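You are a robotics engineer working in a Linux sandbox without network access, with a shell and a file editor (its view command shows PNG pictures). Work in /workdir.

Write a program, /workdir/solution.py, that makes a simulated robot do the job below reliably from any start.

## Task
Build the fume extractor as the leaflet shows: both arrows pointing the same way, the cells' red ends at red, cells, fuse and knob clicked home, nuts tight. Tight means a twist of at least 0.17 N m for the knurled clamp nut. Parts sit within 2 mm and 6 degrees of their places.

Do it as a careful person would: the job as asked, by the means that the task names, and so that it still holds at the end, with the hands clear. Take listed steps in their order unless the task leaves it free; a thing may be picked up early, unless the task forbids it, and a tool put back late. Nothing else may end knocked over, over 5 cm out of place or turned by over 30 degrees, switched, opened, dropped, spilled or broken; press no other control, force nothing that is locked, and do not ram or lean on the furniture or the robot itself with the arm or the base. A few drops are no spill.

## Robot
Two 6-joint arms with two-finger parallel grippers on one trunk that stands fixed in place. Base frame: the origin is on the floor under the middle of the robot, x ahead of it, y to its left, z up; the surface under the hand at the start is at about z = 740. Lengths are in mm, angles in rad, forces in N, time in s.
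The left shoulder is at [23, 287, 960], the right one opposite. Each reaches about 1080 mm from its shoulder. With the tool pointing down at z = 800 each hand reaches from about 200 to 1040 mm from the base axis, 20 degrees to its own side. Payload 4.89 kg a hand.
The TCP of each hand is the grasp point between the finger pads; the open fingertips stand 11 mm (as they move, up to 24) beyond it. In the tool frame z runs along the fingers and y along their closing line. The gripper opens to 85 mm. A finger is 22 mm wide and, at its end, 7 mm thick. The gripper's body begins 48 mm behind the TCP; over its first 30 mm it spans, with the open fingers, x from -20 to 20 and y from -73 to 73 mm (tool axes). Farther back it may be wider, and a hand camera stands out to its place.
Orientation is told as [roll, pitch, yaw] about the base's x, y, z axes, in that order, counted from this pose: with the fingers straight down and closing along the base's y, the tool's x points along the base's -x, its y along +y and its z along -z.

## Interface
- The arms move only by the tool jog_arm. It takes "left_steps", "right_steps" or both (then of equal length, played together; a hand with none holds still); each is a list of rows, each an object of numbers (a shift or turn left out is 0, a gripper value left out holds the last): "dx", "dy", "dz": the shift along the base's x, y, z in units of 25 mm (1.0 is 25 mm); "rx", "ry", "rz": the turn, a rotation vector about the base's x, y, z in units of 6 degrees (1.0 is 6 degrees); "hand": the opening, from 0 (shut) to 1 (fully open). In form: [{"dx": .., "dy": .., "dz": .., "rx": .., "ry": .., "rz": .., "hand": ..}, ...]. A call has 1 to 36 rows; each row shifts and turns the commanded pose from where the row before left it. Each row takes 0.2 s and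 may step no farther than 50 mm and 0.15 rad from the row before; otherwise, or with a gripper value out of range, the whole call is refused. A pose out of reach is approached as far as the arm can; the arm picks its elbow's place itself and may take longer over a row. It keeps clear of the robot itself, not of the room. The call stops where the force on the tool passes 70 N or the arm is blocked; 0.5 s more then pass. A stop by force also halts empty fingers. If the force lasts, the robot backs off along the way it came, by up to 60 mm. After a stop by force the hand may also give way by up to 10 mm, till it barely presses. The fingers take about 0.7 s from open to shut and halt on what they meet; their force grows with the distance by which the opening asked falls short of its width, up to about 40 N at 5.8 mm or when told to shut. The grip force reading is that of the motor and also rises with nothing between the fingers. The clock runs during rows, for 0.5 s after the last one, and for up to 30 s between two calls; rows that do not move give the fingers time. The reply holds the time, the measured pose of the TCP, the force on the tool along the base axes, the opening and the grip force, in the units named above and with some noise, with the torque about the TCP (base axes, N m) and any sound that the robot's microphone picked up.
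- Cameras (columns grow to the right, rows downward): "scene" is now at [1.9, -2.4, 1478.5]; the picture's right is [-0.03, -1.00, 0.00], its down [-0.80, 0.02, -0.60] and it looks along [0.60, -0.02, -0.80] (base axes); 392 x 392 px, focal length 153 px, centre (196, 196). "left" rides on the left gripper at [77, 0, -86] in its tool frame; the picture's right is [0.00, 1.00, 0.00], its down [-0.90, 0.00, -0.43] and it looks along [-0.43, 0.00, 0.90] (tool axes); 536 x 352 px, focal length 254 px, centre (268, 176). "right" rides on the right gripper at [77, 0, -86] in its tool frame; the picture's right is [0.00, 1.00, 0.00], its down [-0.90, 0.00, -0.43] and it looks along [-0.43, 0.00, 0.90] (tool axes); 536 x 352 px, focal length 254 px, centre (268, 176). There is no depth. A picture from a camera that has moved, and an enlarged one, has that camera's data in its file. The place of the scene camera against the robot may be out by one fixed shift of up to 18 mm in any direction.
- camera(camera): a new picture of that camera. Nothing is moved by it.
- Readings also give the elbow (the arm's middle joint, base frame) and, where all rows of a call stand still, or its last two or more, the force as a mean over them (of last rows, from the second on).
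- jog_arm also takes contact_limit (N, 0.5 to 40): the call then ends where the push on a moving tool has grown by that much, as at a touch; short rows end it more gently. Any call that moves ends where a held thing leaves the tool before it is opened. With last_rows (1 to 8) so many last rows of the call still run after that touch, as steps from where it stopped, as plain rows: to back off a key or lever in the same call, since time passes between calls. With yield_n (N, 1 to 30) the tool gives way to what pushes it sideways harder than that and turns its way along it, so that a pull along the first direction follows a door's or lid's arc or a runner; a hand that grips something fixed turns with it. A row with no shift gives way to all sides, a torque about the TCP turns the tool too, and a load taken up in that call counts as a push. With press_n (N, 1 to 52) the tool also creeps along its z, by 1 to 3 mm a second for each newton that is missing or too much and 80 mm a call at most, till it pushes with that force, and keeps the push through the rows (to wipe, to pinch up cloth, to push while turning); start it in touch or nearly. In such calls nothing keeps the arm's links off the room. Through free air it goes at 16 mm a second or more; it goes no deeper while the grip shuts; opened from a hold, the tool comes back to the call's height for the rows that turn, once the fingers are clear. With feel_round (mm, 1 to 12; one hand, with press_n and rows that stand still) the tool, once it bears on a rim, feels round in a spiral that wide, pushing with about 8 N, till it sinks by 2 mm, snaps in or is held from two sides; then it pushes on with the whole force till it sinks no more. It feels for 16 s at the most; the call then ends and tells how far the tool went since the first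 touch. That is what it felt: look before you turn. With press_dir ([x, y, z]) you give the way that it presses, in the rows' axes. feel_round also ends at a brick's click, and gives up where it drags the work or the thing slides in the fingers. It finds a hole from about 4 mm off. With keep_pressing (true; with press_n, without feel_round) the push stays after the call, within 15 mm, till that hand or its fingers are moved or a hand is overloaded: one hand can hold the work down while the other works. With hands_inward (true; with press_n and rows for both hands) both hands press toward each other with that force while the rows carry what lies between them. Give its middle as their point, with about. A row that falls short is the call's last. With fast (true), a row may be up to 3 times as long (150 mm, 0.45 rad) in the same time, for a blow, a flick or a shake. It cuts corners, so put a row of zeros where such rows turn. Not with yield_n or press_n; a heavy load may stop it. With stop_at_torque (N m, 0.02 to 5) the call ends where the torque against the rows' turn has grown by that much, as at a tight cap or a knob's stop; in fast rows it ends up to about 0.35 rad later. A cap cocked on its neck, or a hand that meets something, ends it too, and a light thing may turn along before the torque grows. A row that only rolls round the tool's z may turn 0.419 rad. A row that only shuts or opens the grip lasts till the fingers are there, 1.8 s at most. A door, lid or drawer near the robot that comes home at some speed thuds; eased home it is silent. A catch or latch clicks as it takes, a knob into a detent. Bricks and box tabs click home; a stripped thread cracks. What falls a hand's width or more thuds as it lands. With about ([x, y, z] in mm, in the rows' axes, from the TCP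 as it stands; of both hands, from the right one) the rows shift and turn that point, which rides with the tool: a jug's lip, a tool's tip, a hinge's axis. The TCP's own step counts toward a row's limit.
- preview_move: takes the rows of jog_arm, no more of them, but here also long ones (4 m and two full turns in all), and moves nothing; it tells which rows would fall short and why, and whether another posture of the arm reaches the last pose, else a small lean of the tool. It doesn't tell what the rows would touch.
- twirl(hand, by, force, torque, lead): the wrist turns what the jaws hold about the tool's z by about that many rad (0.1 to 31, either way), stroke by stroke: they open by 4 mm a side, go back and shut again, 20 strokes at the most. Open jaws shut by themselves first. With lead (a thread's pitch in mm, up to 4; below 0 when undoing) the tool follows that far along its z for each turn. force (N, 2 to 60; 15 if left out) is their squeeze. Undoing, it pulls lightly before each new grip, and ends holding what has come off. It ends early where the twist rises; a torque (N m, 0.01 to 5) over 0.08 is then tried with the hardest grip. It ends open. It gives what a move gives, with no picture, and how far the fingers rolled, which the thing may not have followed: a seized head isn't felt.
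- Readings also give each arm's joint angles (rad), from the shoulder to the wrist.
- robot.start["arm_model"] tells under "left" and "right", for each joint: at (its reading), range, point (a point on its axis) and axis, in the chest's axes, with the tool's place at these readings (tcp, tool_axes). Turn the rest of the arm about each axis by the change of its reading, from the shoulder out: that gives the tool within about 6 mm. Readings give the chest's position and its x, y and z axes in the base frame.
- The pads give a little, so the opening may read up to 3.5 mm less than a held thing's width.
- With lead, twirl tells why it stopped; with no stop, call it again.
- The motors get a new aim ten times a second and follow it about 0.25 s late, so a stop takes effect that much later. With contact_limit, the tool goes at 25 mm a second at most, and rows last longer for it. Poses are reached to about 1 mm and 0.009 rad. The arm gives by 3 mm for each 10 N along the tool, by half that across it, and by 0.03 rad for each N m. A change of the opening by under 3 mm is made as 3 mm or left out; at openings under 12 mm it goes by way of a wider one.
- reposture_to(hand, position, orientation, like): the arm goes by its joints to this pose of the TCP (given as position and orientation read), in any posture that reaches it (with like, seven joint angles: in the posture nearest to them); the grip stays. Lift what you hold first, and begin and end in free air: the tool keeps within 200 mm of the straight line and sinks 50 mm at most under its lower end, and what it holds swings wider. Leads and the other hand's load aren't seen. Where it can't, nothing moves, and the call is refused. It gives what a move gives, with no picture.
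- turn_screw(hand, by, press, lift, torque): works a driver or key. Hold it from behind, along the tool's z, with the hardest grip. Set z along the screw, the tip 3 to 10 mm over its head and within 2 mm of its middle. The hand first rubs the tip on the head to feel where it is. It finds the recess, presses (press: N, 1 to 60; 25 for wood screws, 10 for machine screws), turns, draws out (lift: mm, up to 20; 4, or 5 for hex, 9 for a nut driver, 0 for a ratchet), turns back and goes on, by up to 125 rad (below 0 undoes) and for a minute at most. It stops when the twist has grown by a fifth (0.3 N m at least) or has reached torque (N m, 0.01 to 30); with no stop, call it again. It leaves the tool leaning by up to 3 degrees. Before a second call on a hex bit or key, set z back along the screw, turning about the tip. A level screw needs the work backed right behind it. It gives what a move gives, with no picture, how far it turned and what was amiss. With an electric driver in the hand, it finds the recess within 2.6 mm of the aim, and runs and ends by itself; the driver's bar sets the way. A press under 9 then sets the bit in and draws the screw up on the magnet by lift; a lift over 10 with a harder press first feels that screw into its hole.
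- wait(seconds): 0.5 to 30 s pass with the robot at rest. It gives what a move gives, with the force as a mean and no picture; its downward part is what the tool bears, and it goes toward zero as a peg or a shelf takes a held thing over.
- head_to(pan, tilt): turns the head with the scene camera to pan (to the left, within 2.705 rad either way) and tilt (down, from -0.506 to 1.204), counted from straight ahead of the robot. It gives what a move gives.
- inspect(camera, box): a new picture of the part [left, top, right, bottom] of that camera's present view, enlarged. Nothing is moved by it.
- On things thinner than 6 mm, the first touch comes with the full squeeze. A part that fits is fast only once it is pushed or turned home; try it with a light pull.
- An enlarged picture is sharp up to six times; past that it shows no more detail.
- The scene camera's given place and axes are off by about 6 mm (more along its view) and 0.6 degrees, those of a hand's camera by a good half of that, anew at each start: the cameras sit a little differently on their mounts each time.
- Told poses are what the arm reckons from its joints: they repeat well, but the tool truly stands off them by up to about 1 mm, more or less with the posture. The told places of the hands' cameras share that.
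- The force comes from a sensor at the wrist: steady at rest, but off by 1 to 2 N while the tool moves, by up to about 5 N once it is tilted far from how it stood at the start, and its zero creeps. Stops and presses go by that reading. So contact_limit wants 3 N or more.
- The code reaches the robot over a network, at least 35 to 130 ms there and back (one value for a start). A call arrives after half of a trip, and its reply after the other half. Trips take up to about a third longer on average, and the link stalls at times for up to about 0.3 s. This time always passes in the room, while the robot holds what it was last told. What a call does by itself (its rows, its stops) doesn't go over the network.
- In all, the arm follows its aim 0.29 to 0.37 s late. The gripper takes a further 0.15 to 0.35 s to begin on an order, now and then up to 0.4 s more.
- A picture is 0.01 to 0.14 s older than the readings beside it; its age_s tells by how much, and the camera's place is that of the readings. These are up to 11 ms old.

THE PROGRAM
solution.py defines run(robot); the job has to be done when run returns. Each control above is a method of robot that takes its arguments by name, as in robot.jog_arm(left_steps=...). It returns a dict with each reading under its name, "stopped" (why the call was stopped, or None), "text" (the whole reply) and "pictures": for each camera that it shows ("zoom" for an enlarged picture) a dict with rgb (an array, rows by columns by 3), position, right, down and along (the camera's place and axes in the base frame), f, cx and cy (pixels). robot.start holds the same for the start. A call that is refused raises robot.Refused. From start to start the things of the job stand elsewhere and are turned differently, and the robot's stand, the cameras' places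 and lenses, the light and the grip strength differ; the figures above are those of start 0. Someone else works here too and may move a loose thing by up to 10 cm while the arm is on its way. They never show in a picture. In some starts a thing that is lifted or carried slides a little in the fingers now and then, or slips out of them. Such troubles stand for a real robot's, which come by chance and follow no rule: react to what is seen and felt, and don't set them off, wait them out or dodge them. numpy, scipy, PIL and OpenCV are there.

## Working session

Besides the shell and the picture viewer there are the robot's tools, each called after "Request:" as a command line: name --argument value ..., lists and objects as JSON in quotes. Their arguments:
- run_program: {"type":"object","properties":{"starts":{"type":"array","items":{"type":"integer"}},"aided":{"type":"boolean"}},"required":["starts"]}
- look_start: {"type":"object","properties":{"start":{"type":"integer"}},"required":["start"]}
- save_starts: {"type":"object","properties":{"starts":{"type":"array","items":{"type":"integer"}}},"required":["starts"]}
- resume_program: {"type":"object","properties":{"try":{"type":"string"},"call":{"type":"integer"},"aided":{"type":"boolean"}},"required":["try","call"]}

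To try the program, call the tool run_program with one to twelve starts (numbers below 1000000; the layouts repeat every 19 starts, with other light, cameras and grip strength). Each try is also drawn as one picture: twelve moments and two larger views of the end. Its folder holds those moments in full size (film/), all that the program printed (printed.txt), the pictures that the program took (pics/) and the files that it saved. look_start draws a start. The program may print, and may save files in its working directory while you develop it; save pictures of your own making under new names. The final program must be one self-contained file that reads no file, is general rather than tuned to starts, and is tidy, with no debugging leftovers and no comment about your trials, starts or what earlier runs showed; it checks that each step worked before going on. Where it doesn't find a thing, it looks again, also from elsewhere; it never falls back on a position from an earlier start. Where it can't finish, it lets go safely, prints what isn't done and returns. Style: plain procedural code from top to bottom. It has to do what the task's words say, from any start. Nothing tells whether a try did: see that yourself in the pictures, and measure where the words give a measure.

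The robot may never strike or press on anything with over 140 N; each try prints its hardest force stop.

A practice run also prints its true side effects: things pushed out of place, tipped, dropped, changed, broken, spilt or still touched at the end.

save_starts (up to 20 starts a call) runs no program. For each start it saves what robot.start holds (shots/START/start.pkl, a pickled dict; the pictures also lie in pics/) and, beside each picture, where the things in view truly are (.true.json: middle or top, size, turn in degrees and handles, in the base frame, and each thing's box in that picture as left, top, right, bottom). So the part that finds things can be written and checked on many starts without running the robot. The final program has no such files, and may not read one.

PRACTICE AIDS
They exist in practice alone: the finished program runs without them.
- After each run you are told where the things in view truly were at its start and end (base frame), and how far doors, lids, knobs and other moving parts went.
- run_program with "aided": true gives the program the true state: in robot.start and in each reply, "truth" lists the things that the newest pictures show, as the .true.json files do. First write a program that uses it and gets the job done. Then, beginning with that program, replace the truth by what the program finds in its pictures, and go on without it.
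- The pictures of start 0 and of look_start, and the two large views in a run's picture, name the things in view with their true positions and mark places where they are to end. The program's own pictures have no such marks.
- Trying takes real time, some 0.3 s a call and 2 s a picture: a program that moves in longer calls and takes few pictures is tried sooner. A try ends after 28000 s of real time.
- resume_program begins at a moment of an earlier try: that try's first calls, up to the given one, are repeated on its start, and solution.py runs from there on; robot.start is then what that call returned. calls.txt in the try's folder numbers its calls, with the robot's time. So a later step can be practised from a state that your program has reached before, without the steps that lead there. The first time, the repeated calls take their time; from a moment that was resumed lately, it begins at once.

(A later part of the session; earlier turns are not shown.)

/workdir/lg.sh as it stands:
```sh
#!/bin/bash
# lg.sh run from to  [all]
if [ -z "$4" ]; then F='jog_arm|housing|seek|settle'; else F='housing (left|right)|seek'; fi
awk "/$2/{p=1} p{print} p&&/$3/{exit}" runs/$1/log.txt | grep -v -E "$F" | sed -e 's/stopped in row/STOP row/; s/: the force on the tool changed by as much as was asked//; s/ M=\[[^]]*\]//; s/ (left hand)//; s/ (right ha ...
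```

Request:
run_program --starts '[124,125,126,127,128,129,130,131,132,133,134,135]'

```text
start 124: the program ran to its end; ended at 1195 s after 644 calls; force stops 0; side effects: none; picture: runs/040_start124/film.png
truly, at the start (base frame, mm): wire guard middle [593.0, 255.0, 780.0], turned 0.0 degrees; dust filter middle [695.0, 255.0, 780.0], turned 0.0 degrees; pleated filter middle [785.0, 255.0, 780.0], turned 0.0 degrees; carbon filter middle [549.0, 255.0, 780.0], turned 0.0 degrees; fan insert middle [735.0, 360.0, 753.0], turned 90.0 degrees; wire guard middle [739.0, 255.0, 780.0], turned 0.0 degrees; duct cover middle [739.0, -65.0, 771.0], turned 0.0 degrees; lithium cell middle [635.0, -65.0, 763.0], turned -90.0 degrees; knurled clamp nut middle [493.0, -43.0, 748.0], turned -164.0 degrees; lithium cell middle [595.0, -65.0, 763.0], turned -90.0 degrees; knurled clamp nut middle [472.0, -115.0, 748.0], turned 130.0 degrees; flat fuse middle [466.0, 103.0, 742.0], turned 22.0 degrees; speed control knob middle [536.0, -7.0, 758.0], turned -123.0 degrees; yellow towel middle [661.0, 481.0, 762.0], its own corners [[713.0, 592.0, 746.0], [617.0, 580.0, 741.0], [600.0, 523.0, 749.0], [739.0, 390.0, 741.0]], 20% lying open; extractor housing middle [673.0, 95.0, 787.0], turned -90.0 degrees; extractor kit board middle [671.0, 95.0, 752.0], turned -90.0 degrees
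truly, at the end (base frame, mm): wire guard middle [706.0, 159.0, 785.0], turned 90.0 degrees; dust filter middle [706.0, 140.0, 785.0], turned 90.0 degrees; pleated filter middle [705.0, 117.0, 785.0], turned 90.0 degrees; carbon filter middle [705.0, 91.0, 785.0], turned 91.0 degrees; fan insert middle [706.0, 60.0, 785.0], turned -90.0 degrees; wire guard middle [706.0, 32.0, 785.0], turned 90.0 degrees; duct cover middle [705.0, 95.0, 829.0], turned 90.0 degrees; lithium cell middle [646.0, 132.0, 768.0], turned -90.0 degrees; knurled clamp nut middle [666.0, 38.0, 828.0], turned -56.0 degrees; lithium cell middle [613.0, 132.0, 768.0], turned -90.0 degrees; knurled clamp nut middle [745.0, 154.0, 828.0], turned -114.0 degrees; flat fuse middle [623.0, 68.0, 786.0], turned 90.0 degrees; speed control knob middle [623.0, 38.0, 784.0], turned -87.0 degrees; teal t-shirt middle [618.0, -479.0, 786.0], its own corners (two of the hem, then the upper outer ends) [[519.0, -436.0, 742.0], [551.0, -455.0, 741.0], [521.0, -519.0, 770.0], [521.0, -504.0, 744.0]], the middle of its top edge [676.0, -500.0, 818.0], 12% lying open; yellow towel middle [661.0, 481.0, 762.0], its own corners [[713.0, 592.0, 746.0], [617.0, 580.0, 741.0], [600.0, 523.0, 749.0], [739.0, 390.0, 741.0]], 20% lying open
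The fume extractor is built.
t 1195 real 1403 notes survey(fan) put_down(fan) rearrange(fan) fasten(cell) fasten(fuse) fasten(knob)

start 125: the program ran to its end; ended at 1398 s after 735 calls; force stops 0; side effects: none; picture: runs/040_start125/film.png
truly, at the start (base frame, mm): wire guard middle [693.0, 105.0, 780.0], turned 0.0 degrees; dust filter middle [795.0, 105.0, 780.0], turned 0.0 degrees; pleated filter middle [885.0, 105.0, 780.0], turned 0.0 degrees; carbon filter middle [649.0, 105.0, 780.0], turned 0.0 degrees; fan insert middle [868.0, 218.0, 752.0], turned 178.0 degrees; wire guard middle [839.0, 105.0, 780.0], turned 0.0 degrees; duct cover middle [839.0, -215.0, 771.0], turned 0.0 degrees; lithium cell middle [736.0, -215.0, 763.0], turned -90.0 degrees; knurled clamp nut middle [589.0, -192.0, 748.0], turned -153.0 degrees; lithium cell middle [696.0, -215.0, 763.0], turned -90.0 degrees; knurled clamp nut middle [575.0, -272.0, 748.0], turned -13.0 degrees; flat fuse middle [544.0, -78.0, 742.0], turned 52.0 degrees; speed control knob middle [554.0, -138.0, 748.0], turned 76.0 degrees; yellow towel middle [761.0, 331.0, 762.0], its own corners [[813.0, 443.0, 746.0], [717.0, 430.0, 741.0], [700.0, 373.0, 749.0], [839.0, 239.0, 741.0]], 20% lying open; extractor housing middle [773.0, -55.0, 787.0], turned -90.0 degrees; extractor kit board middle [771.0, -55.0, 752.0], turned -90.0 degrees
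truly, at the end (base frame, mm): wire guard middle [805.0, 9.0, 785.0], turned 90.0 degrees; dust filter middle [805.0, -10.0, 785.0], turned 90.0 degrees; pleated filter middle [805.0, -33.0, 785.0], turned 90.0 degrees; carbon filter middle [805.0, -59.0, 785.0], turned -90.0 degrees; fan insert middle [805.0, -90.0, 785.0], turned -90.0 degrees; wire guard middle [804.0, -118.0, 785.0], turned 90.0 degrees; duct cover middle [804.0, -55.0, 829.0], turned 90.0 degrees; lithium cell middle [745.0, -18.0, 768.0], turned -90.0 degrees; knurled clamp nut middle [845.0, 3.0, 828.0], turned -175.0 degrees; lithium cell middle [712.0, -18.0, 768.0], turned -90.0 degrees; knurled clamp nut middle [765.0, -113.0, 828.0], turned 82.0 degrees; flat fuse middle [723.0, -82.0, 786.0], turned 90.0 degrees; speed control knob middle [723.0, -112.0, 784.0], turned -1.0 degrees; yellow towel middle [761.0, 331.0, 762.0], its own corners [[813.0, 443.0, 746.0], [717.0, 430.0, 741.0], [700.0, 373.0, 749.0], [839.0, 239.0, 741.0]], 20% lying open; teal t-shirt middle [718.0, -629.0, 786.0], its own corners (two of the hem, then the upper outer ends) [[619.0, -586.0, 742.0], [651.0, -604.0, 741.0], [621.0, -668.0, 770.0], [621.0, -654.0, 744.0]], the middle of its top edge [776.0, -650.0, 818.0], 12% lying open
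The fume extractor is built.
t 1398 real 1500 notes survey(fan) put_down(fan) rearrange(fan) take(wire guard) fasten(cell) fasten(fuse) put_down(nut) rearrange(nut) put_down(nut) rearrange(nut)

start 126: the program ran to its end; ended at 1259 s after 697 calls; force stops 0; side effects: none; picture: runs/040_start126/film.png
truly, at the start (base frame, mm): wire guard middle [693.0, 155.0, 780.0], turned 0.0 degrees; dust filter middle [795.0, 155.0, 780.0], turned 0.0 degrees; pleated filter middle [885.0, 155.0, 780.0], turned 0.0 degrees; carbon filter middle [649.0, 155.0, 780.0], turned 0.0 degrees; fan insert middle [743.0, 155.0, 780.0], turned 0.0 degrees; wire guard middle [839.0, 155.0, 780.0], turned 0.0 degrees; duct cover middle [839.0, -165.0, 771.0], turned 0.0 degrees; lithium cell middle [735.0, -165.0, 763.0], turned -90.0 degrees; knurled clamp nut middle [573.0, -149.0, 748.0], turned 45.0 degrees; lithium cell middle [695.0, -165.0, 763.0], turned -90.0 degrees; knurled clamp nut middle [580.0, -215.0, 748.0], turned -66.0 degrees; flat fuse middle [669.0, -62.0, 752.0], turned 86.0 degrees; speed control knob middle [642.0, -109.0, 758.0], turned -80.0 degrees; yellow towel middle [761.0, 381.0, 762.0], its own corners [[813.0, 492.0, 747.0], [717.0, 480.0, 741.0], [700.0, 423.0, 749.0], [839.0, 289.0, 741.0]], 20% lying open
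truly, at the end (base frame, mm): wire guard middle [806.0, 59.0, 785.0], turned 90.0 degrees; dust filter middle [806.0, 40.0, 785.0], turned 90.0 degrees; pleated filter middle [806.0, 17.0, 785.0], turned 90.0 degrees; carbon filter middle [806.0, -9.0, 785.0], turned 90.0 degrees; fan insert middle [806.0, -40.0, 785.0], turned -90.0 degrees; wire guard middle [806.0, -68.0, 785.0], turned 90.0 degrees; duct cover middle [806.0, -4.0, 829.0], turned 90.0 degrees; lithium cell middle [745.0, 31.0, 768.0], turned -90.0 degrees; knurled clamp nut middle [766.0, -63.0, 828.0], turned 169.0 degrees; lithium cell middle [712.0, 31.0, 768.0], turned -90.0 degrees; knurled clamp nut middle [845.0, 54.0, 828.0], turned 66.0 degrees; flat fuse middle [723.0, -33.0, 786.0], turned 90.0 degrees; speed control knob middle [723.0, -63.0, 784.0], turned -40.0 degrees; yellow towel middle [761.0, 381.0, 762.0], its own corners [[813.0, 492.0, 747.0], [717.0, 480.0, 741.0], [700.0, 423.0, 749.0], [839.0, 289.0, 741.0]], 20% lying open; teal t-shirt middle [718.0, -579.0, 786.0], its own corners (two of the hem, then the upper outer ends) [[619.0, -536.0, 742.0], [651.0, -555.0, 741.0], [621.0, -619.0, 770.0], [621.0, -604.0, 744.0]], the middle of its top edge [776.0, -600.0, 818.0], 12% lying open
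The fume extractor is built.
t 1259 real 1475 notes survey(fan) fasten(cell) put_down(fuse) rearrange(fuse) fasten(fuse) fasten(knob) put_in(cover) put_down(cover)

start 127: the program ran to its end; ended at 1245 s after 685 calls; force stops 0; side effects: none; picture: runs/040_start127/film.png
truly, at the start (base frame, mm): wire guard middle [543.0, 205.0, 780.0], turned 0.0 degrees; dust filter middle [645.0, 205.0, 780.0], turned 0.0 degrees; pleated filter middle [735.0, 205.0, 780.0], turned 0.0 degrees; carbon filter middle [499.0, 205.0, 780.0], turned 0.0 degrees; fan insert middle [600.0, 170.0, 780.0], turned 89.0 degrees; wire guard middle [689.0, 205.0, 780.0], turned 0.0 degrees; duct cover middle [689.0, -115.0, 771.0], turned 0.0 degrees; lithium cell middle [585.0, -115.0, 763.0], turned -90.0 degrees; lithium cell middle [503.0, -99.0, 759.0], turned -80.0 degrees; knurled clamp nut middle [461.0, -189.0, 748.0], turned -107.0 degrees; speed control knob middle [444.0, -57.0, 748.0], turned 78.0 degrees; extractor housing middle [623.0, 45.0, 787.0], turned -90.0 degrees; extractor kit board middle [621.0, 45.0, 752.0], turned -90.0 degrees; yellow towel middle [611.0, 431.0, 762.0], its own corners [[663.0, 542.0, 747.0], [567.0, 530.0, 741.0], [550.0, 473.0, 749.0], [689.0, 339.0, 741.0]], 20% lying open; teal t-shirt middle [568.0, -529.0, 786.0], its own corners (two of the hem, then the upper outer ends) [[469.0, -486.0, 742.0], [501.0, -505.0, 741.0], [471.0, -569.0, 770.0], [471.0, -554.0, 744.0]], the middle of its top edge [626.0, -550.0, 818.0], 12% lying open; extractor leaflet middle [893.0, 53.0, 873.0], turned -89.0 degrees
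truly, at the end (base frame, mm): wire guard middle [656.0, 109.0, 785.0], turned 90.0 degrees; dust filter middle [656.0, 91.0, 785.0], turned 90.0 degrees; pleated filter middle [655.0, 67.0, 785.0], turned 90.0 degrees; carbon filter middle [656.0, 41.0, 785.0], turned 90.0 degrees; fan insert middle [655.0, 10.0, 785.0], turned -90.0 degrees; wire guard middle [656.0, -18.0, 785.0], turned 90.0 degrees; duct cover middle [655.0, 45.0, 829.0], turned 90.0 degrees; lithium cell middle [595.0, 81.0, 768.0], turned -90.0 degrees; knurled clamp nut middle [616.0, -12.0, 828.0], turned 115.0 degrees; lithium cell middle [562.0, 81.0, 768.0], turned -90.0 degrees; knurled clamp nut middle [695.0, 104.0, 828.0], turned 63.0 degrees; flat fuse middle [573.0, 17.0, 786.0], turned 90.0 degrees; speed control knob middle [573.0, -13.0, 784.0], turned 119.0 degrees; yellow towel middle [611.0, 431.0, 762.0], its own corners [[663.0, 542.0, 747.0], [567.0, 530.0, 741.0], [550.0, 473.0, 749.0], [689.0, 339.0, 741.0]], 20% lying open; teal t-shirt middle [568.0, -529.0, 786.0], its own corners (two of the hem, then the upper outer ends) [[469.0, -486.0, 742.0], [501.0, -505.0, 741.0], [471.0, -569.0, 770.0], [471.0, -554.0, 744.0]], the middle of its top edge [626.0, -550.0, 818.0], 12% lying open
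The fume extractor is built.
t 1245 real 1387 notes survey(fan) fasten(fuse) fasten(knob)

start 128: the program ran to its end; ended at 1270 s after 639 calls; force stops 0; side effects: none; picture: runs/040_start128/film.png
truly, at the start (base frame, mm): wire guard middle [593.0, 205.0, 780.0], turned 0.0 degrees; dust filter middle [695.0, 205.0, 780.0], turned 0.0 degrees; pleated filter middle [785.0, 205.0, 780.0], turned 0.0 degrees; carbon filter middle [549.0, 205.0, 780.0], turned 0.0 degrees; fan insert middle [642.0, 248.0, 780.0], turned 68.0 degrees; wire guard middle [739.0, 205.0, 780.0], turned 0.0 degrees; duct cover middle [756.0, -143.0, 769.0], turned 92.0 degrees; lithium cell middle [680.0, -93.0, 759.0], turned -84.0 degrees; knurled clamp nut middle [475.0, -85.0, 748.0], turned 36.0 degrees; lithium cell middle [595.0, -115.0, 763.0], turned -90.0 degrees; knurled clamp nut middle [508.0, -188.0, 748.0], turned 18.0 degrees; flat fuse middle [564.0, -16.0, 752.0], turned 42.0 degrees; speed control knob middle [549.0, -47.0, 758.0], turned -90.0 degrees; yellow towel middle [661.0, 431.0, 762.0], its own corners [[713.0, 542.0, 747.0], [617.0, 530.0, 741.0], [600.0, 473.0, 749.0], [739.0, 339.0, 741.0]], 20% lying open; extractor housing middle [673.0, 45.0, 787.0], turned -90.0 degrees; extractor kit board middle [671.0, 45.0, 752.0], turned -90.0 degrees
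truly, at the end (base frame, mm): wire guard middle [705.0, 109.0, 785.0], turned 90.0 degrees; dust filter middle [705.0, 91.0, 785.0], turned 90.0 degrees; pleated filter middle [705.0, 67.0, 785.0], turned 90.0 degrees; carbon filter middle [706.0, 41.0, 785.0], turned 90.0 degrees; fan insert middle [706.0, 9.0, 785.0], turned -90.0 degrees; wire guard middle [706.0, -18.0, 785.0], turned 90.0 degrees; duct cover middle [706.0, 46.0, 829.0], turned 90.0 degrees; lithium cell middle [645.0, 82.0, 768.0], turned -90.0 degrees; knurled clamp nut middle [666.0, -12.0, 828.0], turned 139.0 degrees; lithium cell middle [612.0, 82.0, 768.0], turned -90.0 degrees; knurled clamp nut middle [745.0, 104.0, 828.0], turned -117.0 degrees; flat fuse middle [623.0, 18.0, 786.0], turned 90.0 degrees; speed control knob middle [623.0, -12.0, 784.0], turned 50.0 degrees; yellow towel middle [661.0, 431.0, 762.0], its own corners [[713.0, 542.0, 747.0], [617.0, 530.0, 741.0], [600.0, 473.0, 749.0], [739.0, 339.0, 741.0]], 20% lying open; teal t-shirt middle [618.0, -529.0, 786.0], its own corners (two of the hem, then the upper outer ends) [[519.0, -486.0, 742.0], [551.0, -505.0, 741.0], [521.0, -569.0, 770.0], [521.0, -554.0, 744.0]], the middle of its top edge [676.0, -550.0, 818.0], 12% lying open
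The fume extractor is built.
t 1270 real 1472 notes survey(fan) fasten(cell) put_down(knob) rearrange(fuse) put_down(fuse) rearrange(fuse) fasten(fuse)

start 129: the program ran to its end; ended at 1186 s after 637 calls; force stops 0; side effects: none; picture: runs/040_start129/film.png
truly, at the start (base frame, mm): wire guard middle [543.0, 55.0, 780.0], turned 0.0 degrees; dust filter middle [645.0, 55.0, 780.0], turned 0.0 degrees; pleated filter middle [735.0, 55.0, 780.0], turned 0.0 degrees; carbon filter middle [499.0, 55.0, 780.0], turned 0.0 degrees; fan insert middle [593.0, 55.0, 780.0], turned 0.0 degrees; wire guard middle [689.0, 55.0, 780.0], turned 0.0 degrees; duct cover middle [689.0, -265.0, 771.0], turned 0.0 degrees; lithium cell middle [586.0, -265.0, 763.0], turned -90.0 degrees; knurled clamp nut middle [463.0, -275.0, 749.0], turned -125.0 degrees; lithium cell middle [546.0, -265.0, 763.0], turned -90.0 degrees; knurled clamp nut middle [486.0, -387.0, 748.0], turned -8.0 degrees; flat fuse middle [423.0, -165.0, 742.0], turned 156.0 degrees; speed control knob middle [449.0, -211.0, 748.0], turned 115.0 degrees; yellow towel middle [611.0, 281.0, 762.0], its own corners [[663.0, 392.0, 747.0], [567.0, 380.0, 741.0], [550.0, 323.0, 749.0], [689.0, 189.0, 741.0]], 20% lying open; extractor housing middle [623.0, -105.0, 787.0], turned -90.0 degrees; extractor kit board middle [621.0, -105.0, 752.0], turned -90.0 degrees
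truly, at the end (base frame, mm): wire guard middle [656.0, -41.0, 785.0], turned 90.0 degrees; dust filter middle [656.0, -60.0, 785.0], turned 90.0 degrees; pleated filter middle [655.0, -83.0, 785.0], turned 90.0 degrees; carbon filter middle [655.0, -109.0, 785.0], turned 90.0 degrees; fan insert middle [655.0, -140.0, 785.0], turned -90.0 degrees; wire guard middle [655.0, -169.0, 785.0], turned 90.0 degrees; duct cover middle [655.0, -105.0, 829.0], turned 90.0 degrees; lithium cell middle [595.0, -69.0, 768.0], turned -91.0 degrees; knurled clamp nut middle [615.0, -163.0, 828.0], turned 14.0 degrees; lithium cell middle [562.0, -68.0, 768.0], turned -90.0 degrees; knurled clamp nut middle [695.0, -47.0, 828.0], turned 167.0 degrees; flat fuse middle [573.0, -132.0, 786.0], turned 89.0 degrees; speed control knob middle [573.0, -162.0, 784.0], turned 161.0 degrees; teal t-shirt middle [568.0, -679.0, 786.0], its own corners (two of the hem, then the upper outer ends) [[469.0, -636.0, 742.0], [501.0, -654.0, 741.0], [471.0, -718.0, 770.0], [471.0, -704.0, 744.0]], the middle of its top edge [626.0, -700.0, 818.0], 12% lying open; yellow towel middle [611.0, 281.0, 762.0], its own corners [[663.0, 392.0, 747.0], [567.0, 380.0, 741.0], [550.0, 323.0, 749.0], [689.0, 189.0, 741.0]], 20% lying open
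The fume extractor is built.
t 1186 real 1482 notes survey(fan) fasten(cell) fasten(fuse) fasten(knob)

start 130: the program ran to its end; ended at 1305 s after 731 calls; force stops 0; side effects: none; picture: runs/040_start130/film.png
truly, at the start (base frame, mm): wire guard middle [693.0, 255.0, 780.0], turned 0.0 degrees; dust filter middle [795.0, 255.0, 780.0], turned 0.0 degrees; pleated filter middle [885.0, 255.0, 780.0], turned 0.0 degrees; carbon filter middle [649.0, 255.0, 780.0], turned 0.0 degrees; fan insert middle [743.0, 255.0, 780.0], turned 0.0 degrees; wire guard middle [839.0, 255.0, 780.0], turned 0.0 degrees; duct cover middle [839.0, -65.0, 771.0], turned 0.0 degrees; lithium cell middle [735.0, -65.0, 763.0], turned -90.0 degrees; knurled clamp nut middle [601.0, -67.0, 748.0], turned -35.0 degrees; lithium cell middle [695.0, -65.0, 763.0], turned -90.0 degrees; knurled clamp nut middle [608.0, -150.0, 748.0], turned -90.0 degrees; flat fuse middle [638.0, 83.0, 752.0], turned 4.0 degrees; speed control knob middle [583.0, 10.0, 748.0], turned 175.0 degrees; yellow towel middle [761.0, 481.0, 762.0], its own corners [[813.0, 592.0, 747.0], [717.0, 580.0, 741.0], [700.0, 523.0, 749.0], [839.0, 389.0, 741.0]], 20% lying open; teal t-shirt middle [718.0, -479.0, 786.0], its own corners (two of the hem, then the upper outer ends) [[619.0, -436.0, 742.0], [651.0, -455.0, 741.0], [621.0, -519.0, 770.0], [621.0, -504.0, 744.0]], the middle of its top edge [776.0, -500.0, 818.0], 12% lying open; extractor housing middle [773.0, 95.0, 787.0], turned -90.0 degrees
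truly, at the end (base frame, mm): wire guard middle [806.0, 158.0, 785.0], turned 90.0 degrees; dust filter middle [806.0, 140.0, 785.0], turned 90.0 degrees; pleated filter middle [806.0, 116.0, 785.0], turned 90.0 degrees; carbon filter middle [806.0, 91.0, 785.0], turned 90.0 degrees; fan insert middle [805.0, 59.0, 785.0], turned -91.0 degrees; wire guard middle [805.0, 32.0, 785.0], turned 90.0 degrees; duct cover middle [805.0, 96.0, 829.0], turned -90.0 degrees; lithium cell middle [745.0, 131.0, 768.0], turned -90.0 degrees; knurled clamp nut middle [766.0, 37.0, 828.0], turned 38.0 degrees; lithium cell middle [712.0, 131.0, 769.0], turned -90.0 degrees; knurled clamp nut middle [845.0, 153.0, 828.0], turned 58.0 degrees; flat fuse middle [723.0, 67.0, 786.0], turned 90.0 degrees; speed control knob middle [723.0, 37.0, 784.0], turned -157.0 degrees; teal t-shirt middle [718.0, -479.0, 786.0], its own corners (two of the hem, then the upper outer ends) [[619.0, -436.0, 742.0], [651.0, -455.0, 741.0], [621.0, -519.0, 770.0], [621.0, -504.0, 744.0]], the middle of its top edge [776.0, -500.0, 818.0], 12% lying open; yellow towel middle [761.0, 481.0, 762.0], its own corners [[813.0, 592.0, 747.0], [717.0, 580.0, 741.0], [700.0, 523.0, 749.0], [839.0, 389.0, 741.0]], 20% lying open
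The fume extractor is built.
t 1305 real 1521 notes survey(fan) put_in(wire guard) put_down(wire guard) fasten(cell) put_in(fuse) put_down(fuse) fasten(fuse) fasten(knob) put_down(cover) rearrange(cover)

start 131: the program ran to its end; ended at 1334 s after 675 calls; force stops 0; side effects: none; picture: runs/040_start131/film.png
truly, at the start (base frame, mm): wire guard middle [593.0, 155.0, 780.0], turned 0.0 degrees; dust filter middle [695.0, 155.0, 780.0], turned 0.0 degrees; pleated filter middle [785.0, 155.0, 780.0], turned 0.0 degrees; carbon filter middle [549.0, 155.0, 780.0], turned 0.0 degrees; fan insert middle [643.0, 155.0, 780.0], turned 0.0 degrees; wire guard middle [739.0, 155.0, 780.0], turned 0.0 degrees; duct cover middle [727.0, -217.0, 766.0], turned 103.0 degrees; lithium cell middle [635.0, -165.0, 763.0], turned -90.0 degrees; lithium cell middle [595.0, -165.0, 763.0], turned -90.0 degrees; flat fuse middle [561.0, -69.0, 752.0], turned 18.0 degrees; speed control knob middle [549.0, -97.0, 758.0], turned -90.0 degrees; yellow towel middle [661.0, 381.0, 762.0], its own corners [[713.0, 493.0, 747.0], [617.0, 480.0, 741.0], [600.0, 423.0, 749.0], [739.0, 289.0, 741.0]], 20% lying open; extractor housing middle [673.0, -5.0, 787.0], turned -90.0 degrees; extractor kit board middle [671.0, -5.0, 752.0], turned -90.0 degrees; teal t-shirt middle [618.0, -579.0, 786.0], its own corners (two of the hem, then the upper outer ends) [[519.0, -536.0, 742.0], [551.0, -554.0, 741.0], [521.0, -618.0, 770.0], [521.0, -604.0, 744.0]], the middle of its top edge [676.0, -600.0, 818.0], 12% lying open; extractor leaflet middle [944.0, 68.0, 873.0], turned -89.0 degrees
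truly, at the end (base frame, mm): wire guard middle [705.0, 59.0, 785.0], turned 90.0 degrees; dust filter middle [705.0, 41.0, 785.0], turned 90.0 degrees; pleated filter middle [706.0, 17.0, 785.0], turned 90.0 degrees; carbon filter middle [705.0, -9.0, 785.0], turned 90.0 degrees; fan insert middle [705.0, -40.0, 785.0], turned -90.0 degrees; wire guard middle [705.0, -68.0, 785.0], turned 90.0 degrees; duct cover middle [705.0, -5.0, 829.0], turned -90.0 degrees; lithium cell middle [645.0, 32.0, 768.0], turned -90.0 degrees; knurled clamp nut middle [666.0, -62.0, 828.0], turned 129.0 degrees; lithium cell middle [612.0, 32.0, 768.0], turned -90.0 degrees; knurled clamp nut middle [745.0, 54.0, 828.0], turned -109.0 degrees; flat fuse middle [623.0, -32.0, 786.0], turned 90.0 degrees; speed control knob middle [623.0, -62.0, 784.0], turned -54.0 degrees; teal t-shirt middle [618.0, -579.0, 786.0], its own corners (two of the hem, then the upper outer ends) [[519.0, -536.0, 742.0], [551.0, -554.0, 741.0], [521.0, -618.0, 770.0], [521.0, -604.0, 744.0]], the middle of its top edge [676.0, -600.0, 818.0], 12% lying open; yellow towel middle [661.0, 381.0, 762.0], its own corners [[713.0, 493.0, 747.0], [617.0, 480.0, 741.0], [600.0, 423.0, 749.0], [739.0, 289.0, 741.0]], 20% lying open
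The fume extractor is built.
t 1334 real 1592 notes survey(fan) put_in(fan) put_down(fan) fasten(cell) put_down(knob) rearrange(fuse) put_down(fuse) rearrange(fuse) fasten(fuse) fasten(knob)

start 132: the program ran to its end; ended at 1190 s after 685 calls; force stops 0; side effects: none; picture: runs/040_start132/film.png
truly, at the start (base frame, mm): wire guard middle [643.0, 255.0, 780.0], turned 0.0 degrees; dust filter middle [745.0, 255.0, 780.0], turned 0.0 degrees; pleated filter middle [835.0, 255.0, 780.0], turned 0.0 degrees; carbon filter middle [599.0, 255.0, 780.0], turned 0.0 degrees; fan insert middle [843.0, 88.0, 780.0], turned 172.0 degrees; wire guard middle [789.0, 255.0, 780.0], turned 0.0 degrees; duct cover middle [792.0, -92.0, 771.0], turned 66.0 degrees; lithium cell middle [685.0, -65.0, 763.0], turned -90.0 degrees; knurled clamp nut middle [521.0, -53.0, 748.0], turned -100.0 degrees; lithium cell middle [645.0, -65.0, 763.0], turned -90.0 degrees; knurled clamp nut middle [562.0, -124.0, 749.0], turned 174.0 degrees; flat fuse middle [599.0, 55.0, 761.0], turned -90.0 degrees; speed control knob middle [532.0, -1.0, 748.0], turned 47.0 degrees; extractor housing middle [723.0, 95.0, 787.0], turned -90.0 degrees; extractor kit board middle [721.0, 95.0, 752.0], turned -90.0 degrees; yellow towel middle [711.0, 481.0, 762.0], its own corners [[763.0, 592.0, 747.0], [667.0, 580.0, 741.0], [650.0, 523.0, 749.0], [789.0, 389.0, 741.0]], 20% lying open
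truly, at the end (base frame, mm): wire guard middle [755.0, 159.0, 785.0], turned 90.0 degrees; dust filter middle [755.0, 141.0, 785.0], turned 90.0 degrees; pleated filter middle [755.0, 117.0, 785.0], turned 90.0 degrees; carbon filter middle [755.0, 91.0, 785.0], turned 90.0 degrees; fan insert middle [756.0, 60.0, 785.0], turned -90.0 degrees; wire guard middle [755.0, 32.0, 785.0], turned 90.0 degrees; duct cover middle [755.0, 95.0, 829.0], turned 90.0 degrees; lithium cell middle [695.0, 132.0, 768.0], turned -90.0 degrees; knurled clamp nut middle [716.0, 38.0, 828.0], turned -11.0 degrees; lithium cell middle [662.0, 132.0, 768.0], turned -90.0 degrees; knurled clamp nut middle [795.0, 153.0, 828.0], turned -3.0 degrees; flat fuse middle [673.0, 68.0, 786.0], turned -90.0 degrees; speed control knob middle [673.0, 38.0, 784.0], turned 81.0 degrees; teal t-shirt middle [668.0, -479.0, 786.0], its own corners (two of the hem, then the upper outer ends) [[569.0, -436.0, 742.0], [601.0, -455.0, 741.0], [571.0, -519.0, 770.0], [571.0, -504.0, 744.0]], the middle of its top edge [726.0, -500.0, 818.0], 12% lying open; yellow towel middle [711.0, 481.0, 762.0], its own corners [[763.0, 592.0, 747.0], [667.0, 580.0, 741.0], [650.0, 523.0, 749.0], [789.0, 389.0, 741.0]], 20% lying open
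The fume extractor is built.
t 1190 real 1493 notes survey(fan) take(fan) put_down(fan) fasten(cell)

start 133: the program ran to its end; ended at 1289 s after 715 calls; force stops 0; side effects: none; picture: runs/040_start133/film.png
truly, at the start (base frame, mm): wire guard middle [543.0, 105.0, 780.0], turned 0.0 degrees; dust filter middle [645.0, 105.0, 780.0], turned 0.0 degrees; pleated filter middle [735.0, 105.0, 780.0], turned 0.0 degrees; carbon filter middle [499.0, 105.0, 780.0], turned 0.0 degrees; fan insert middle [752.0, 209.0, 752.0], turned -99.0 degrees; wire guard middle [689.0, 105.0, 780.0], turned 0.0 degrees; duct cover middle [665.0, -228.0, 770.0], turned -84.0 degrees; lithium cell middle [586.0, -215.0, 763.0], turned -90.0 degrees; knurled clamp nut middle [458.0, -211.0, 751.0], turned -76.0 degrees; lithium cell middle [546.0, -215.0, 763.0], turned -90.0 degrees; flat fuse middle [499.0, -95.0, 761.0], turned -90.0 degrees; speed control knob middle [450.0, -111.0, 748.0], turned -102.0 degrees; extractor housing middle [623.0, -55.0, 787.0], turned -90.0 degrees; extractor kit board middle [621.0, -55.0, 752.0], turned -90.0 degrees; yellow towel middle [611.0, 331.0, 762.0], its own corners [[663.0, 442.0, 747.0], [567.0, 430.0, 741.0], [550.0, 373.0, 749.0], [689.0, 239.0, 741.0]], 20% lying open; teal t-shirt middle [568.0, -629.0, 786.0], its own corners (two of the hem, then the upper outer ends) [[469.0, -586.0, 742.0], [501.0, -604.0, 741.0], [471.0, -668.0, 770.0], [471.0, -654.0, 744.0]], the middle of its top edge [626.0, -650.0, 818.0], 12% lying open
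truly, at the end (base frame, mm): wire guard middle [655.0, 10.0, 785.0], turned 90.0 degrees; dust filter middle [655.0, -9.0, 785.0], turned 90.0 degrees; pleated filter middle [655.0, -33.0, 785.0], turned 90.0 degrees; carbon filter middle [655.0, -59.0, 785.0], turned 90.0 degrees; fan insert middle [656.0, -90.0, 785.0], turned -90.0 degrees; wire guard middle [655.0, -118.0, 785.0], turned 90.0 degrees; duct cover middle [655.0, -55.0, 829.0], turned 90.0 degrees; lithium cell middle [595.0, -18.0, 768.0], turned -90.0 degrees; knurled clamp nut middle [616.0, -112.0, 828.0], turned -134.0 degrees; lithium cell middle [562.0, -18.0, 768.0], turned -90.0 degrees; knurled clamp nut middle [695.0, 4.0, 828.0], turned -53.0 degrees; flat fuse middle [573.0, -82.0, 786.0], turned -90.0 degrees; speed control knob middle [573.0, -112.0, 784.0], turned -148.0 degrees; yellow towel middle [611.0, 331.0, 762.0], its own corners [[663.0, 442.0, 747.0], [567.0, 430.0, 741.0], [550.0, 373.0, 749.0], [689.0, 239.0, 741.0]], 20% lying open; teal t-shirt middle [568.0, -629.0, 786.0], its own corners (two of the hem, then the upper outer ends) [[469.0, -586.0, 742.0], [501.0, -604.0, 741.0], [471.0, -668.0, 770.0], [471.0, -654.0, 744.0]], the middle of its top edge [626.0, -650.0, 818.0], 12% lying open
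The fume extractor is built.
t 1289 real 1586 notes survey(fan) put_down(fan) rearrange(fan) fasten(cell) put_down(nut) rearrange(nut) put_down(nut) rearrange(nut)

start 134: the program ran to its end; ended at 1244 s after 656 calls; force stops 0; side effects: none; picture: runs/040_start134/film.png
truly, at the start (base frame, mm): wire guard middle [643.0, 205.0, 780.0], turned 0.0 degrees; dust filter middle [745.0, 205.0, 780.0], turned 0.0 degrees; pleated filter middle [835.0, 205.0, 780.0], turned 0.0 degrees; carbon filter middle [599.0, 205.0, 780.0], turned 0.0 degrees; fan insert middle [693.0, 205.0, 780.0], turned 0.0 degrees; wire guard middle [789.0, 205.0, 780.0], turned 0.0 degrees; duct cover middle [789.0, -115.0, 771.0], turned 0.0 degrees; lithium cell middle [685.0, -115.0, 763.0], turned -90.0 degrees; knurled clamp nut middle [502.0, -124.0, 748.0], turned -126.0 degrees; lithium cell middle [625.0, -122.0, 759.0], turned -169.0 degrees; knurled clamp nut middle [539.0, -202.0, 748.0], turned 66.0 degrees; flat fuse middle [525.0, -46.0, 742.0], turned -100.0 degrees; speed control knob middle [606.0, -60.0, 758.0], turned -147.0 degrees; extractor housing middle [723.0, 45.0, 787.0], turned -90.0 degrees; extractor kit board middle [721.0, 45.0, 752.0], turned -90.0 degrees; yellow towel middle [711.0, 431.0, 762.0], its own corners [[763.0, 542.0, 747.0], [667.0, 530.0, 741.0], [650.0, 473.0, 749.0], [789.0, 339.0, 741.0]], 20% lying open
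truly, at the end (base frame, mm): wire guard middle [754.0, 109.0, 785.0], turned 90.0 degrees; dust filter middle [755.0, 90.0, 785.0], turned 90.0 degrees; pleated filter middle [754.0, 66.0, 785.0], turned 90.0 degrees; carbon filter middle [755.0, 41.0, 785.0], turned 90.0 degrees; fan insert middle [755.0, 9.0, 785.0], turned -90.0 degrees; wire guard middle [755.0, -19.0, 785.0], turned 90.0 degrees; duct cover middle [755.0, 45.0, 829.0], turned 90.0 degrees; lithium cell middle [695.0, 81.0, 768.0], turned -90.0 degrees; knurled clamp nut middle [715.0, -13.0, 828.0], turned 0.0 degrees; lithium cell middle [662.0, 81.0, 768.0], turned -90.0 degrees; knurled clamp nut middle [794.0, 103.0, 828.0], turned -149.0 degrees; flat fuse middle [673.0, 17.0, 786.0], turned 90.0 degrees; speed control knob middle [673.0, -13.0, 784.0], turned -112.0 degrees; yellow towel middle [711.0, 431.0, 762.0], its own corners [[763.0, 542.0, 747.0], [667.0, 530.0, 741.0], [650.0, 473.0, 749.0], [789.0, 339.0, 741.0]], 20% lying open; teal t-shirt middle [668.0, -529.0, 786.0], its own corners (two of the hem, then the upper outer ends) [[569.0, -486.0, 742.0], [601.0, -505.0, 741.0], [571.0, -569.0, 770.0], [571.0, -554.0, 744.0]], the middle of its top edge [726.0, -550.0, 818.0], 12% lying open
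The fume extractor is built.
t 1244 real 1474 notes survey(fan) fasten(cell) put_down(cell) rearrange(cell) fasten(fuse) fasten(knob)

start 135: the program ran to its end; ended at 1340 s after 740 calls; force stops 0; side effects: none; picture: runs/040_start135/film.png
truly, at the start (base frame, mm): wire guard middle [593.0, 155.0, 780.0], turned 0.0 degrees; dust filter middle [695.0, 155.0, 780.0], turned 0.0 degrees; pleated filter middle [785.0, 155.0, 780.0], turned 0.0 degrees; carbon filter middle [549.0, 155.0, 780.0], turned 0.0 degrees; fan insert middle [634.0, 259.0, 753.0], turned 83.0 degrees; wire guard middle [739.0, 155.0, 780.0], turned 0.0 degrees; duct cover middle [739.0, -165.0, 771.0], turned 0.0 degrees; lithium cell middle [635.0, -165.0, 763.0], turned -90.0 degrees; knurled clamp nut middle [549.0, -145.0, 758.0], turned -90.0 degrees; lithium cell middle [595.0, -165.0, 763.0], turned -90.0 degrees; knurled clamp nut middle [507.0, -273.0, 748.0], turned 150.0 degrees; flat fuse middle [527.0, -51.0, 752.0], turned -170.0 degrees; speed control knob middle [549.0, -97.0, 758.0], turned -90.0 degrees; yellow towel middle [662.0, 381.0, 761.0], its own corners [[713.0, 492.0, 747.0], [617.0, 480.0, 741.0], [600.0, 423.0, 749.0], [741.0, 282.0, 741.0]], 21% lying open; extractor housing middle [673.0, -5.0, 787.0], turned -90.0 degrees; teal t-shirt middle [618.0, -579.0, 786.0], its own corners (two of the hem, then the upper outer ends) [[519.0, -536.0, 742.0], [551.0, -555.0, 741.0], [521.0, -619.0, 770.0], [521.0, -604.0, 744.0]], the middle of its top edge [676.0, -600.0, 818.0], 12% lying open
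truly, at the end (base frame, mm): wire guard middle [705.0, 58.0, 785.0], turned 90.0 degrees; dust filter middle [705.0, 40.0, 785.0], turned 90.0 degrees; fan insert middle [705.0, -41.0, 785.0], turned -90.0 degrees; wire guard middle [705.0, -69.0, 785.0], turned 90.0 degrees; duct cover middle [705.0, -5.0, 829.0], turned 90.0 degrees; lithium cell middle [645.0, 31.0, 768.0], turned -90.0 degrees; knurled clamp nut middle [666.0, -63.0, 828.0], turned -60.0 degrees; lithium cell middle [612.0, 31.0, 768.0], turned -90.0 degrees; knurled clamp nut middle [745.0, 53.0, 828.0], turned -72.0 degrees; flat fuse middle [623.0, -33.0, 786.0], turned 91.0 degrees; speed control knob middle [623.0, -63.0, 784.0], turned -120.0 degrees; teal t-shirt middle [618.0, -579.0, 786.0], its own corners (two of the hem, then the upper outer ends) [[519.0, -536.0, 742.0], [551.0, -555.0, 741.0], [521.0, -619.0, 770.0], [521.0, -604.0, 744.0]], the middle of its top edge [676.0, -600.0, 818.0], 12% lying open; yellow towel middle [662.0, 381.0, 761.0], its own corners [[713.0, 492.0, 747.0], [617.0, 480.0, 741.0], [600.0, 423.0, 749.0], [741.0, 282.0, 741.0]], 21% lying open
The fume extractor is built.
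t 1340 real 1611 notes survey(fan) put_down(fan) rearrange(fan) fasten(cell) put_down(fuse) rearrange(fuse) fasten(fuse) fasten(knob) study(nut) survey(nut)
```

```bash
cd /workdir; for s in 124 125 126 127 128 129 130 131 132 133 134 135; do echo -n "$s snaps: "; grep -c "heard: snap" runs/040_start$s/log.txt | tr '\n' ' '; echo -n " torque: "; grep -c "rose to the torque" runs/040_start$s/log.txt | tr '\n' ' '; grep -o -E "heard: [a-z ]*" runs/040_start$s/log.txt | grep -v snap | sort | uniq -c | tr '\n' ' '; echo; done; W=210 ./lg.sh 040_start130 'outer cell' 'fuse' all | tail -42
```

```text
124 snaps: 4  torque: 4 
125 snaps: 4  torque: 4 
126 snaps: 4  torque: 4 
127 snaps: 4  torque: 4 
128 snaps: 4  torque: 4 
129 snaps: 4  torque: 4 
130 snaps: 4  torque: 4 
131 snaps: 4  torque: 4 
132 snaps: 4  torque: 4 
133 snaps: 4  torque: 4 
134 snaps: 4  torque: 4 
135 snaps: 4  torque: 4 
[ 553.0 c405] settle cell w 0.70 sup 0.79 col 0.86 n 251 moved [-0.   -0.71  0.34 -1.47 -0.01  0.08] o135_cell.jpg
[ 553.0 c405] hold True change in tool [ 0.18 -0.   -0.32  0.    1.37 -0.05]
[ 553.0 c405] >> line_up 
[ 554.8 c406]    jog_arm 1  r p=[-68.3  36.9  57.5] o=[-20.1  -1.3  90.6] F=[0.7, 1.0, -0.4] w=18.4 g=29.6 
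[ 556.4 c407]    jog_arm 5  r p=[-67.4  37.3  53.5] o=[-19.6  -1.2  90.1] F=[0.2, 0.8, -0.8] w=18.4 g=30.0 
[ 556.4 c410] settle cell w 0.72 sup 0.80 col 0.87 n 250 moved [ 0.01 -0.13  0.17 -0.06 -0.   -0.03] o136_cell.jpg
[ 556.4 c410] settle cell w 0.72 sup 0.80 col 0.86 n 250 moved [ 0.02 -0.13  0.26  0.1  -0.01 -0.06] o137_cell.jpg
[ 556.4 c410] hold True change in tool [ 0.1  -0.01 -0.18  0.    0.06  0.03]
[ 558.0 c411]    jog_arm 1  r p=[-67.8  36.   57.3] o=[-20.1  -1.2  90.6] F=[0.6, 1.5, -0.3] w=18.4 g=30.2 
[ 559.9 c412]    jog_arm 5  r p=[-67.6  37.   52.7] o=[-20.   -1.7  90.6] F=[0.8, 1.5, 0.2] w=18.4 g=30.0 
[ 559.9 c415] settle cell w 0.71 sup 0.79 col 0.87 n 254 moved [ 0.02  0.08 -0.08  0.09 -0.    0.02] o138_cell.jpg
[ 559.9 c415] settle cell w 0.71 sup 0.79 col 0.87 n 254 moved [ 0.02  0.09 -0.09  0.09 -0.    0.03] o139_cell.jpg
[ 559.9 c415] hold True change in tool [-0.05 -0.02  0.09 -0.   -0.09 -0.02]
[ 561.7 c416]    jog_arm 1  r p=[-68.   36.5  58. ] o=[-19.5  -1.2  90.6] F=[1.0, 1.3, -0.8] w=18.4 g=30.0 
[ 563.3 c417]    jog_arm 5  r p=[-67.   36.5  53.6] o=[-20.   -1.2  90.1] F=[0.8, 0.6, -0.4] w=18.4 g=30.0 
[ 563.3 c420] settle cell w 0.72 sup 0.81 col 0.86 n 251 moved [-0.01 -0.   -0.01  0.01  0.   -0.01] o140_cell.jpg
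[ 563.3 c420] settle cell w 0.72 sup 0.81 col 0.86 n 251 moved [-0.01  0.   -0.02  0.01 -0.   -0.01] o141_cell.jpg
[ 563.3 c420] hold True change in tool [ 0.    0.01  0.01  0.   -0.01  0.01]
[ 564.9 c421]    jog_arm 1  r p=[-68.1  37.3  57.4] o=[-20.   -1.2  90.1] F=[0.7, 0.7, 0.2] w=18.4 g=29.4 
[ 566.4 c422]    jog_arm 4  r p=[-68.   36.4  52.8] o=[-20.   -1.7  90.5] F=[0.5, 1.5, 0.1] w=18.0 g=29.7 
[ 566.4 c425] settle cell w 0.69 sup 0.77 col 0.87 n 254 moved [ 0.04 -0.01  0.35  0.18 -0.    0.04] o142_cell.jpg
[ 566.4 c425] settle cell w 0.70 sup 0.79 col 0.87 n 254 moved [ 0.05 -0.02  0.44  0.35 -0.01  0.05] o143_cell.jpg
[ 566.4 c425] hold True change in tool [ 0.07 -0.04 -0.35  0.   -0.18 -0.04]
[ 566.4 c425] << line_up True
[ 566.4 c425] >> sink 
[ 569.6 c426]    jog_arm 9 {'cl': 4} r p=[-67.3  36.2  44.6] o=[-20.   -1.7  90.5] F=[1.0, 0.9, 0.0] w=18.0 g=30.3 
[ 570.6 c427]    jog_arm 2 {'cl': 8} r p=[-67.   36.3  41.4] o=[-20.2  -1.8  90.5] F=[-1.2, 0.2, 5.5] w=18.0 g=28.9 
[ 572.9 c428]    jog_arm 9 {'cl': 4} r p=[-66.7  36.4  35.8] o=[-20.   -1.7  90.5] F=[0.9, 0.9, 1.1] w=18.0 g=30.0 heard: snap | STOP row 8
[ 572.9 c428] << sink 0.6645068197035044
[ 574.1 c429]    jog_arm 1  r p=[-66.8  36.4  35.7] o=[-20.   -1.7  90.5] F=[0.3, 0.6, 0.5] w=30.0 g=0.0 
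[ 575.2 c430]    jog_arm 2  r p=[-72.1  36.1  48.2] o=[-20.   -1.7  90.5] F=[0.6, 1.4, -0.2] w=30.0 g=0.0 
[ 575.2 c430] << put_in True
[ 575.2 c430] >> study cell
[ 576.3 c431]    jog_arm 1  r p=[-71.9  35.9  63.7] o=[-20.   -1.7  90.5] F=[0.9, 1.4, 0.0] w=30.0 g=0.0 
[ 579.8 c432]    jog_arm 14  r p=[-92.   35.9 127.5] o=[ -0.2 -14.8   0.2] F=[0.0, 0.8, -0.3] w=30.0 g=0.1 
[ 583.5 c434]    jog_arm 14  r p=[-61.    4.5 127.4] o=[  0.3 -14.9  90. ] F=[-0.2, 1.2, -1.1] w=30.0 g=0.0 
[ 583.5 c435] settle cell w 0.83 sup 0.89 col 0.88 n 317 moved [0.86 0.07 0.83 1.87 3.13 0.02] o144_cell.jpg
[ 583.5 c435] recognise cell 2 w 0.83 sup 0.87 col 0.91 n 320 at [-60.46  36.38  19.  ] up [0.55 0.03 0.84] 2.3s o145_r_cell.jpg
[ 583.5 c435] recognise cell 2 w 0.84 sup 0.89 col 0.90 n 317 at [-60.46  36.37  18.97] up [-0.06  0.03  1.  ] 7.0s o146_r_cell.jpg
[ 583.5 c435] << study True
[ 583.5 c436] ======= done outer cell True [0.38 1.05 1.9 ]
[ 583.5 c436] ======= fuse
```

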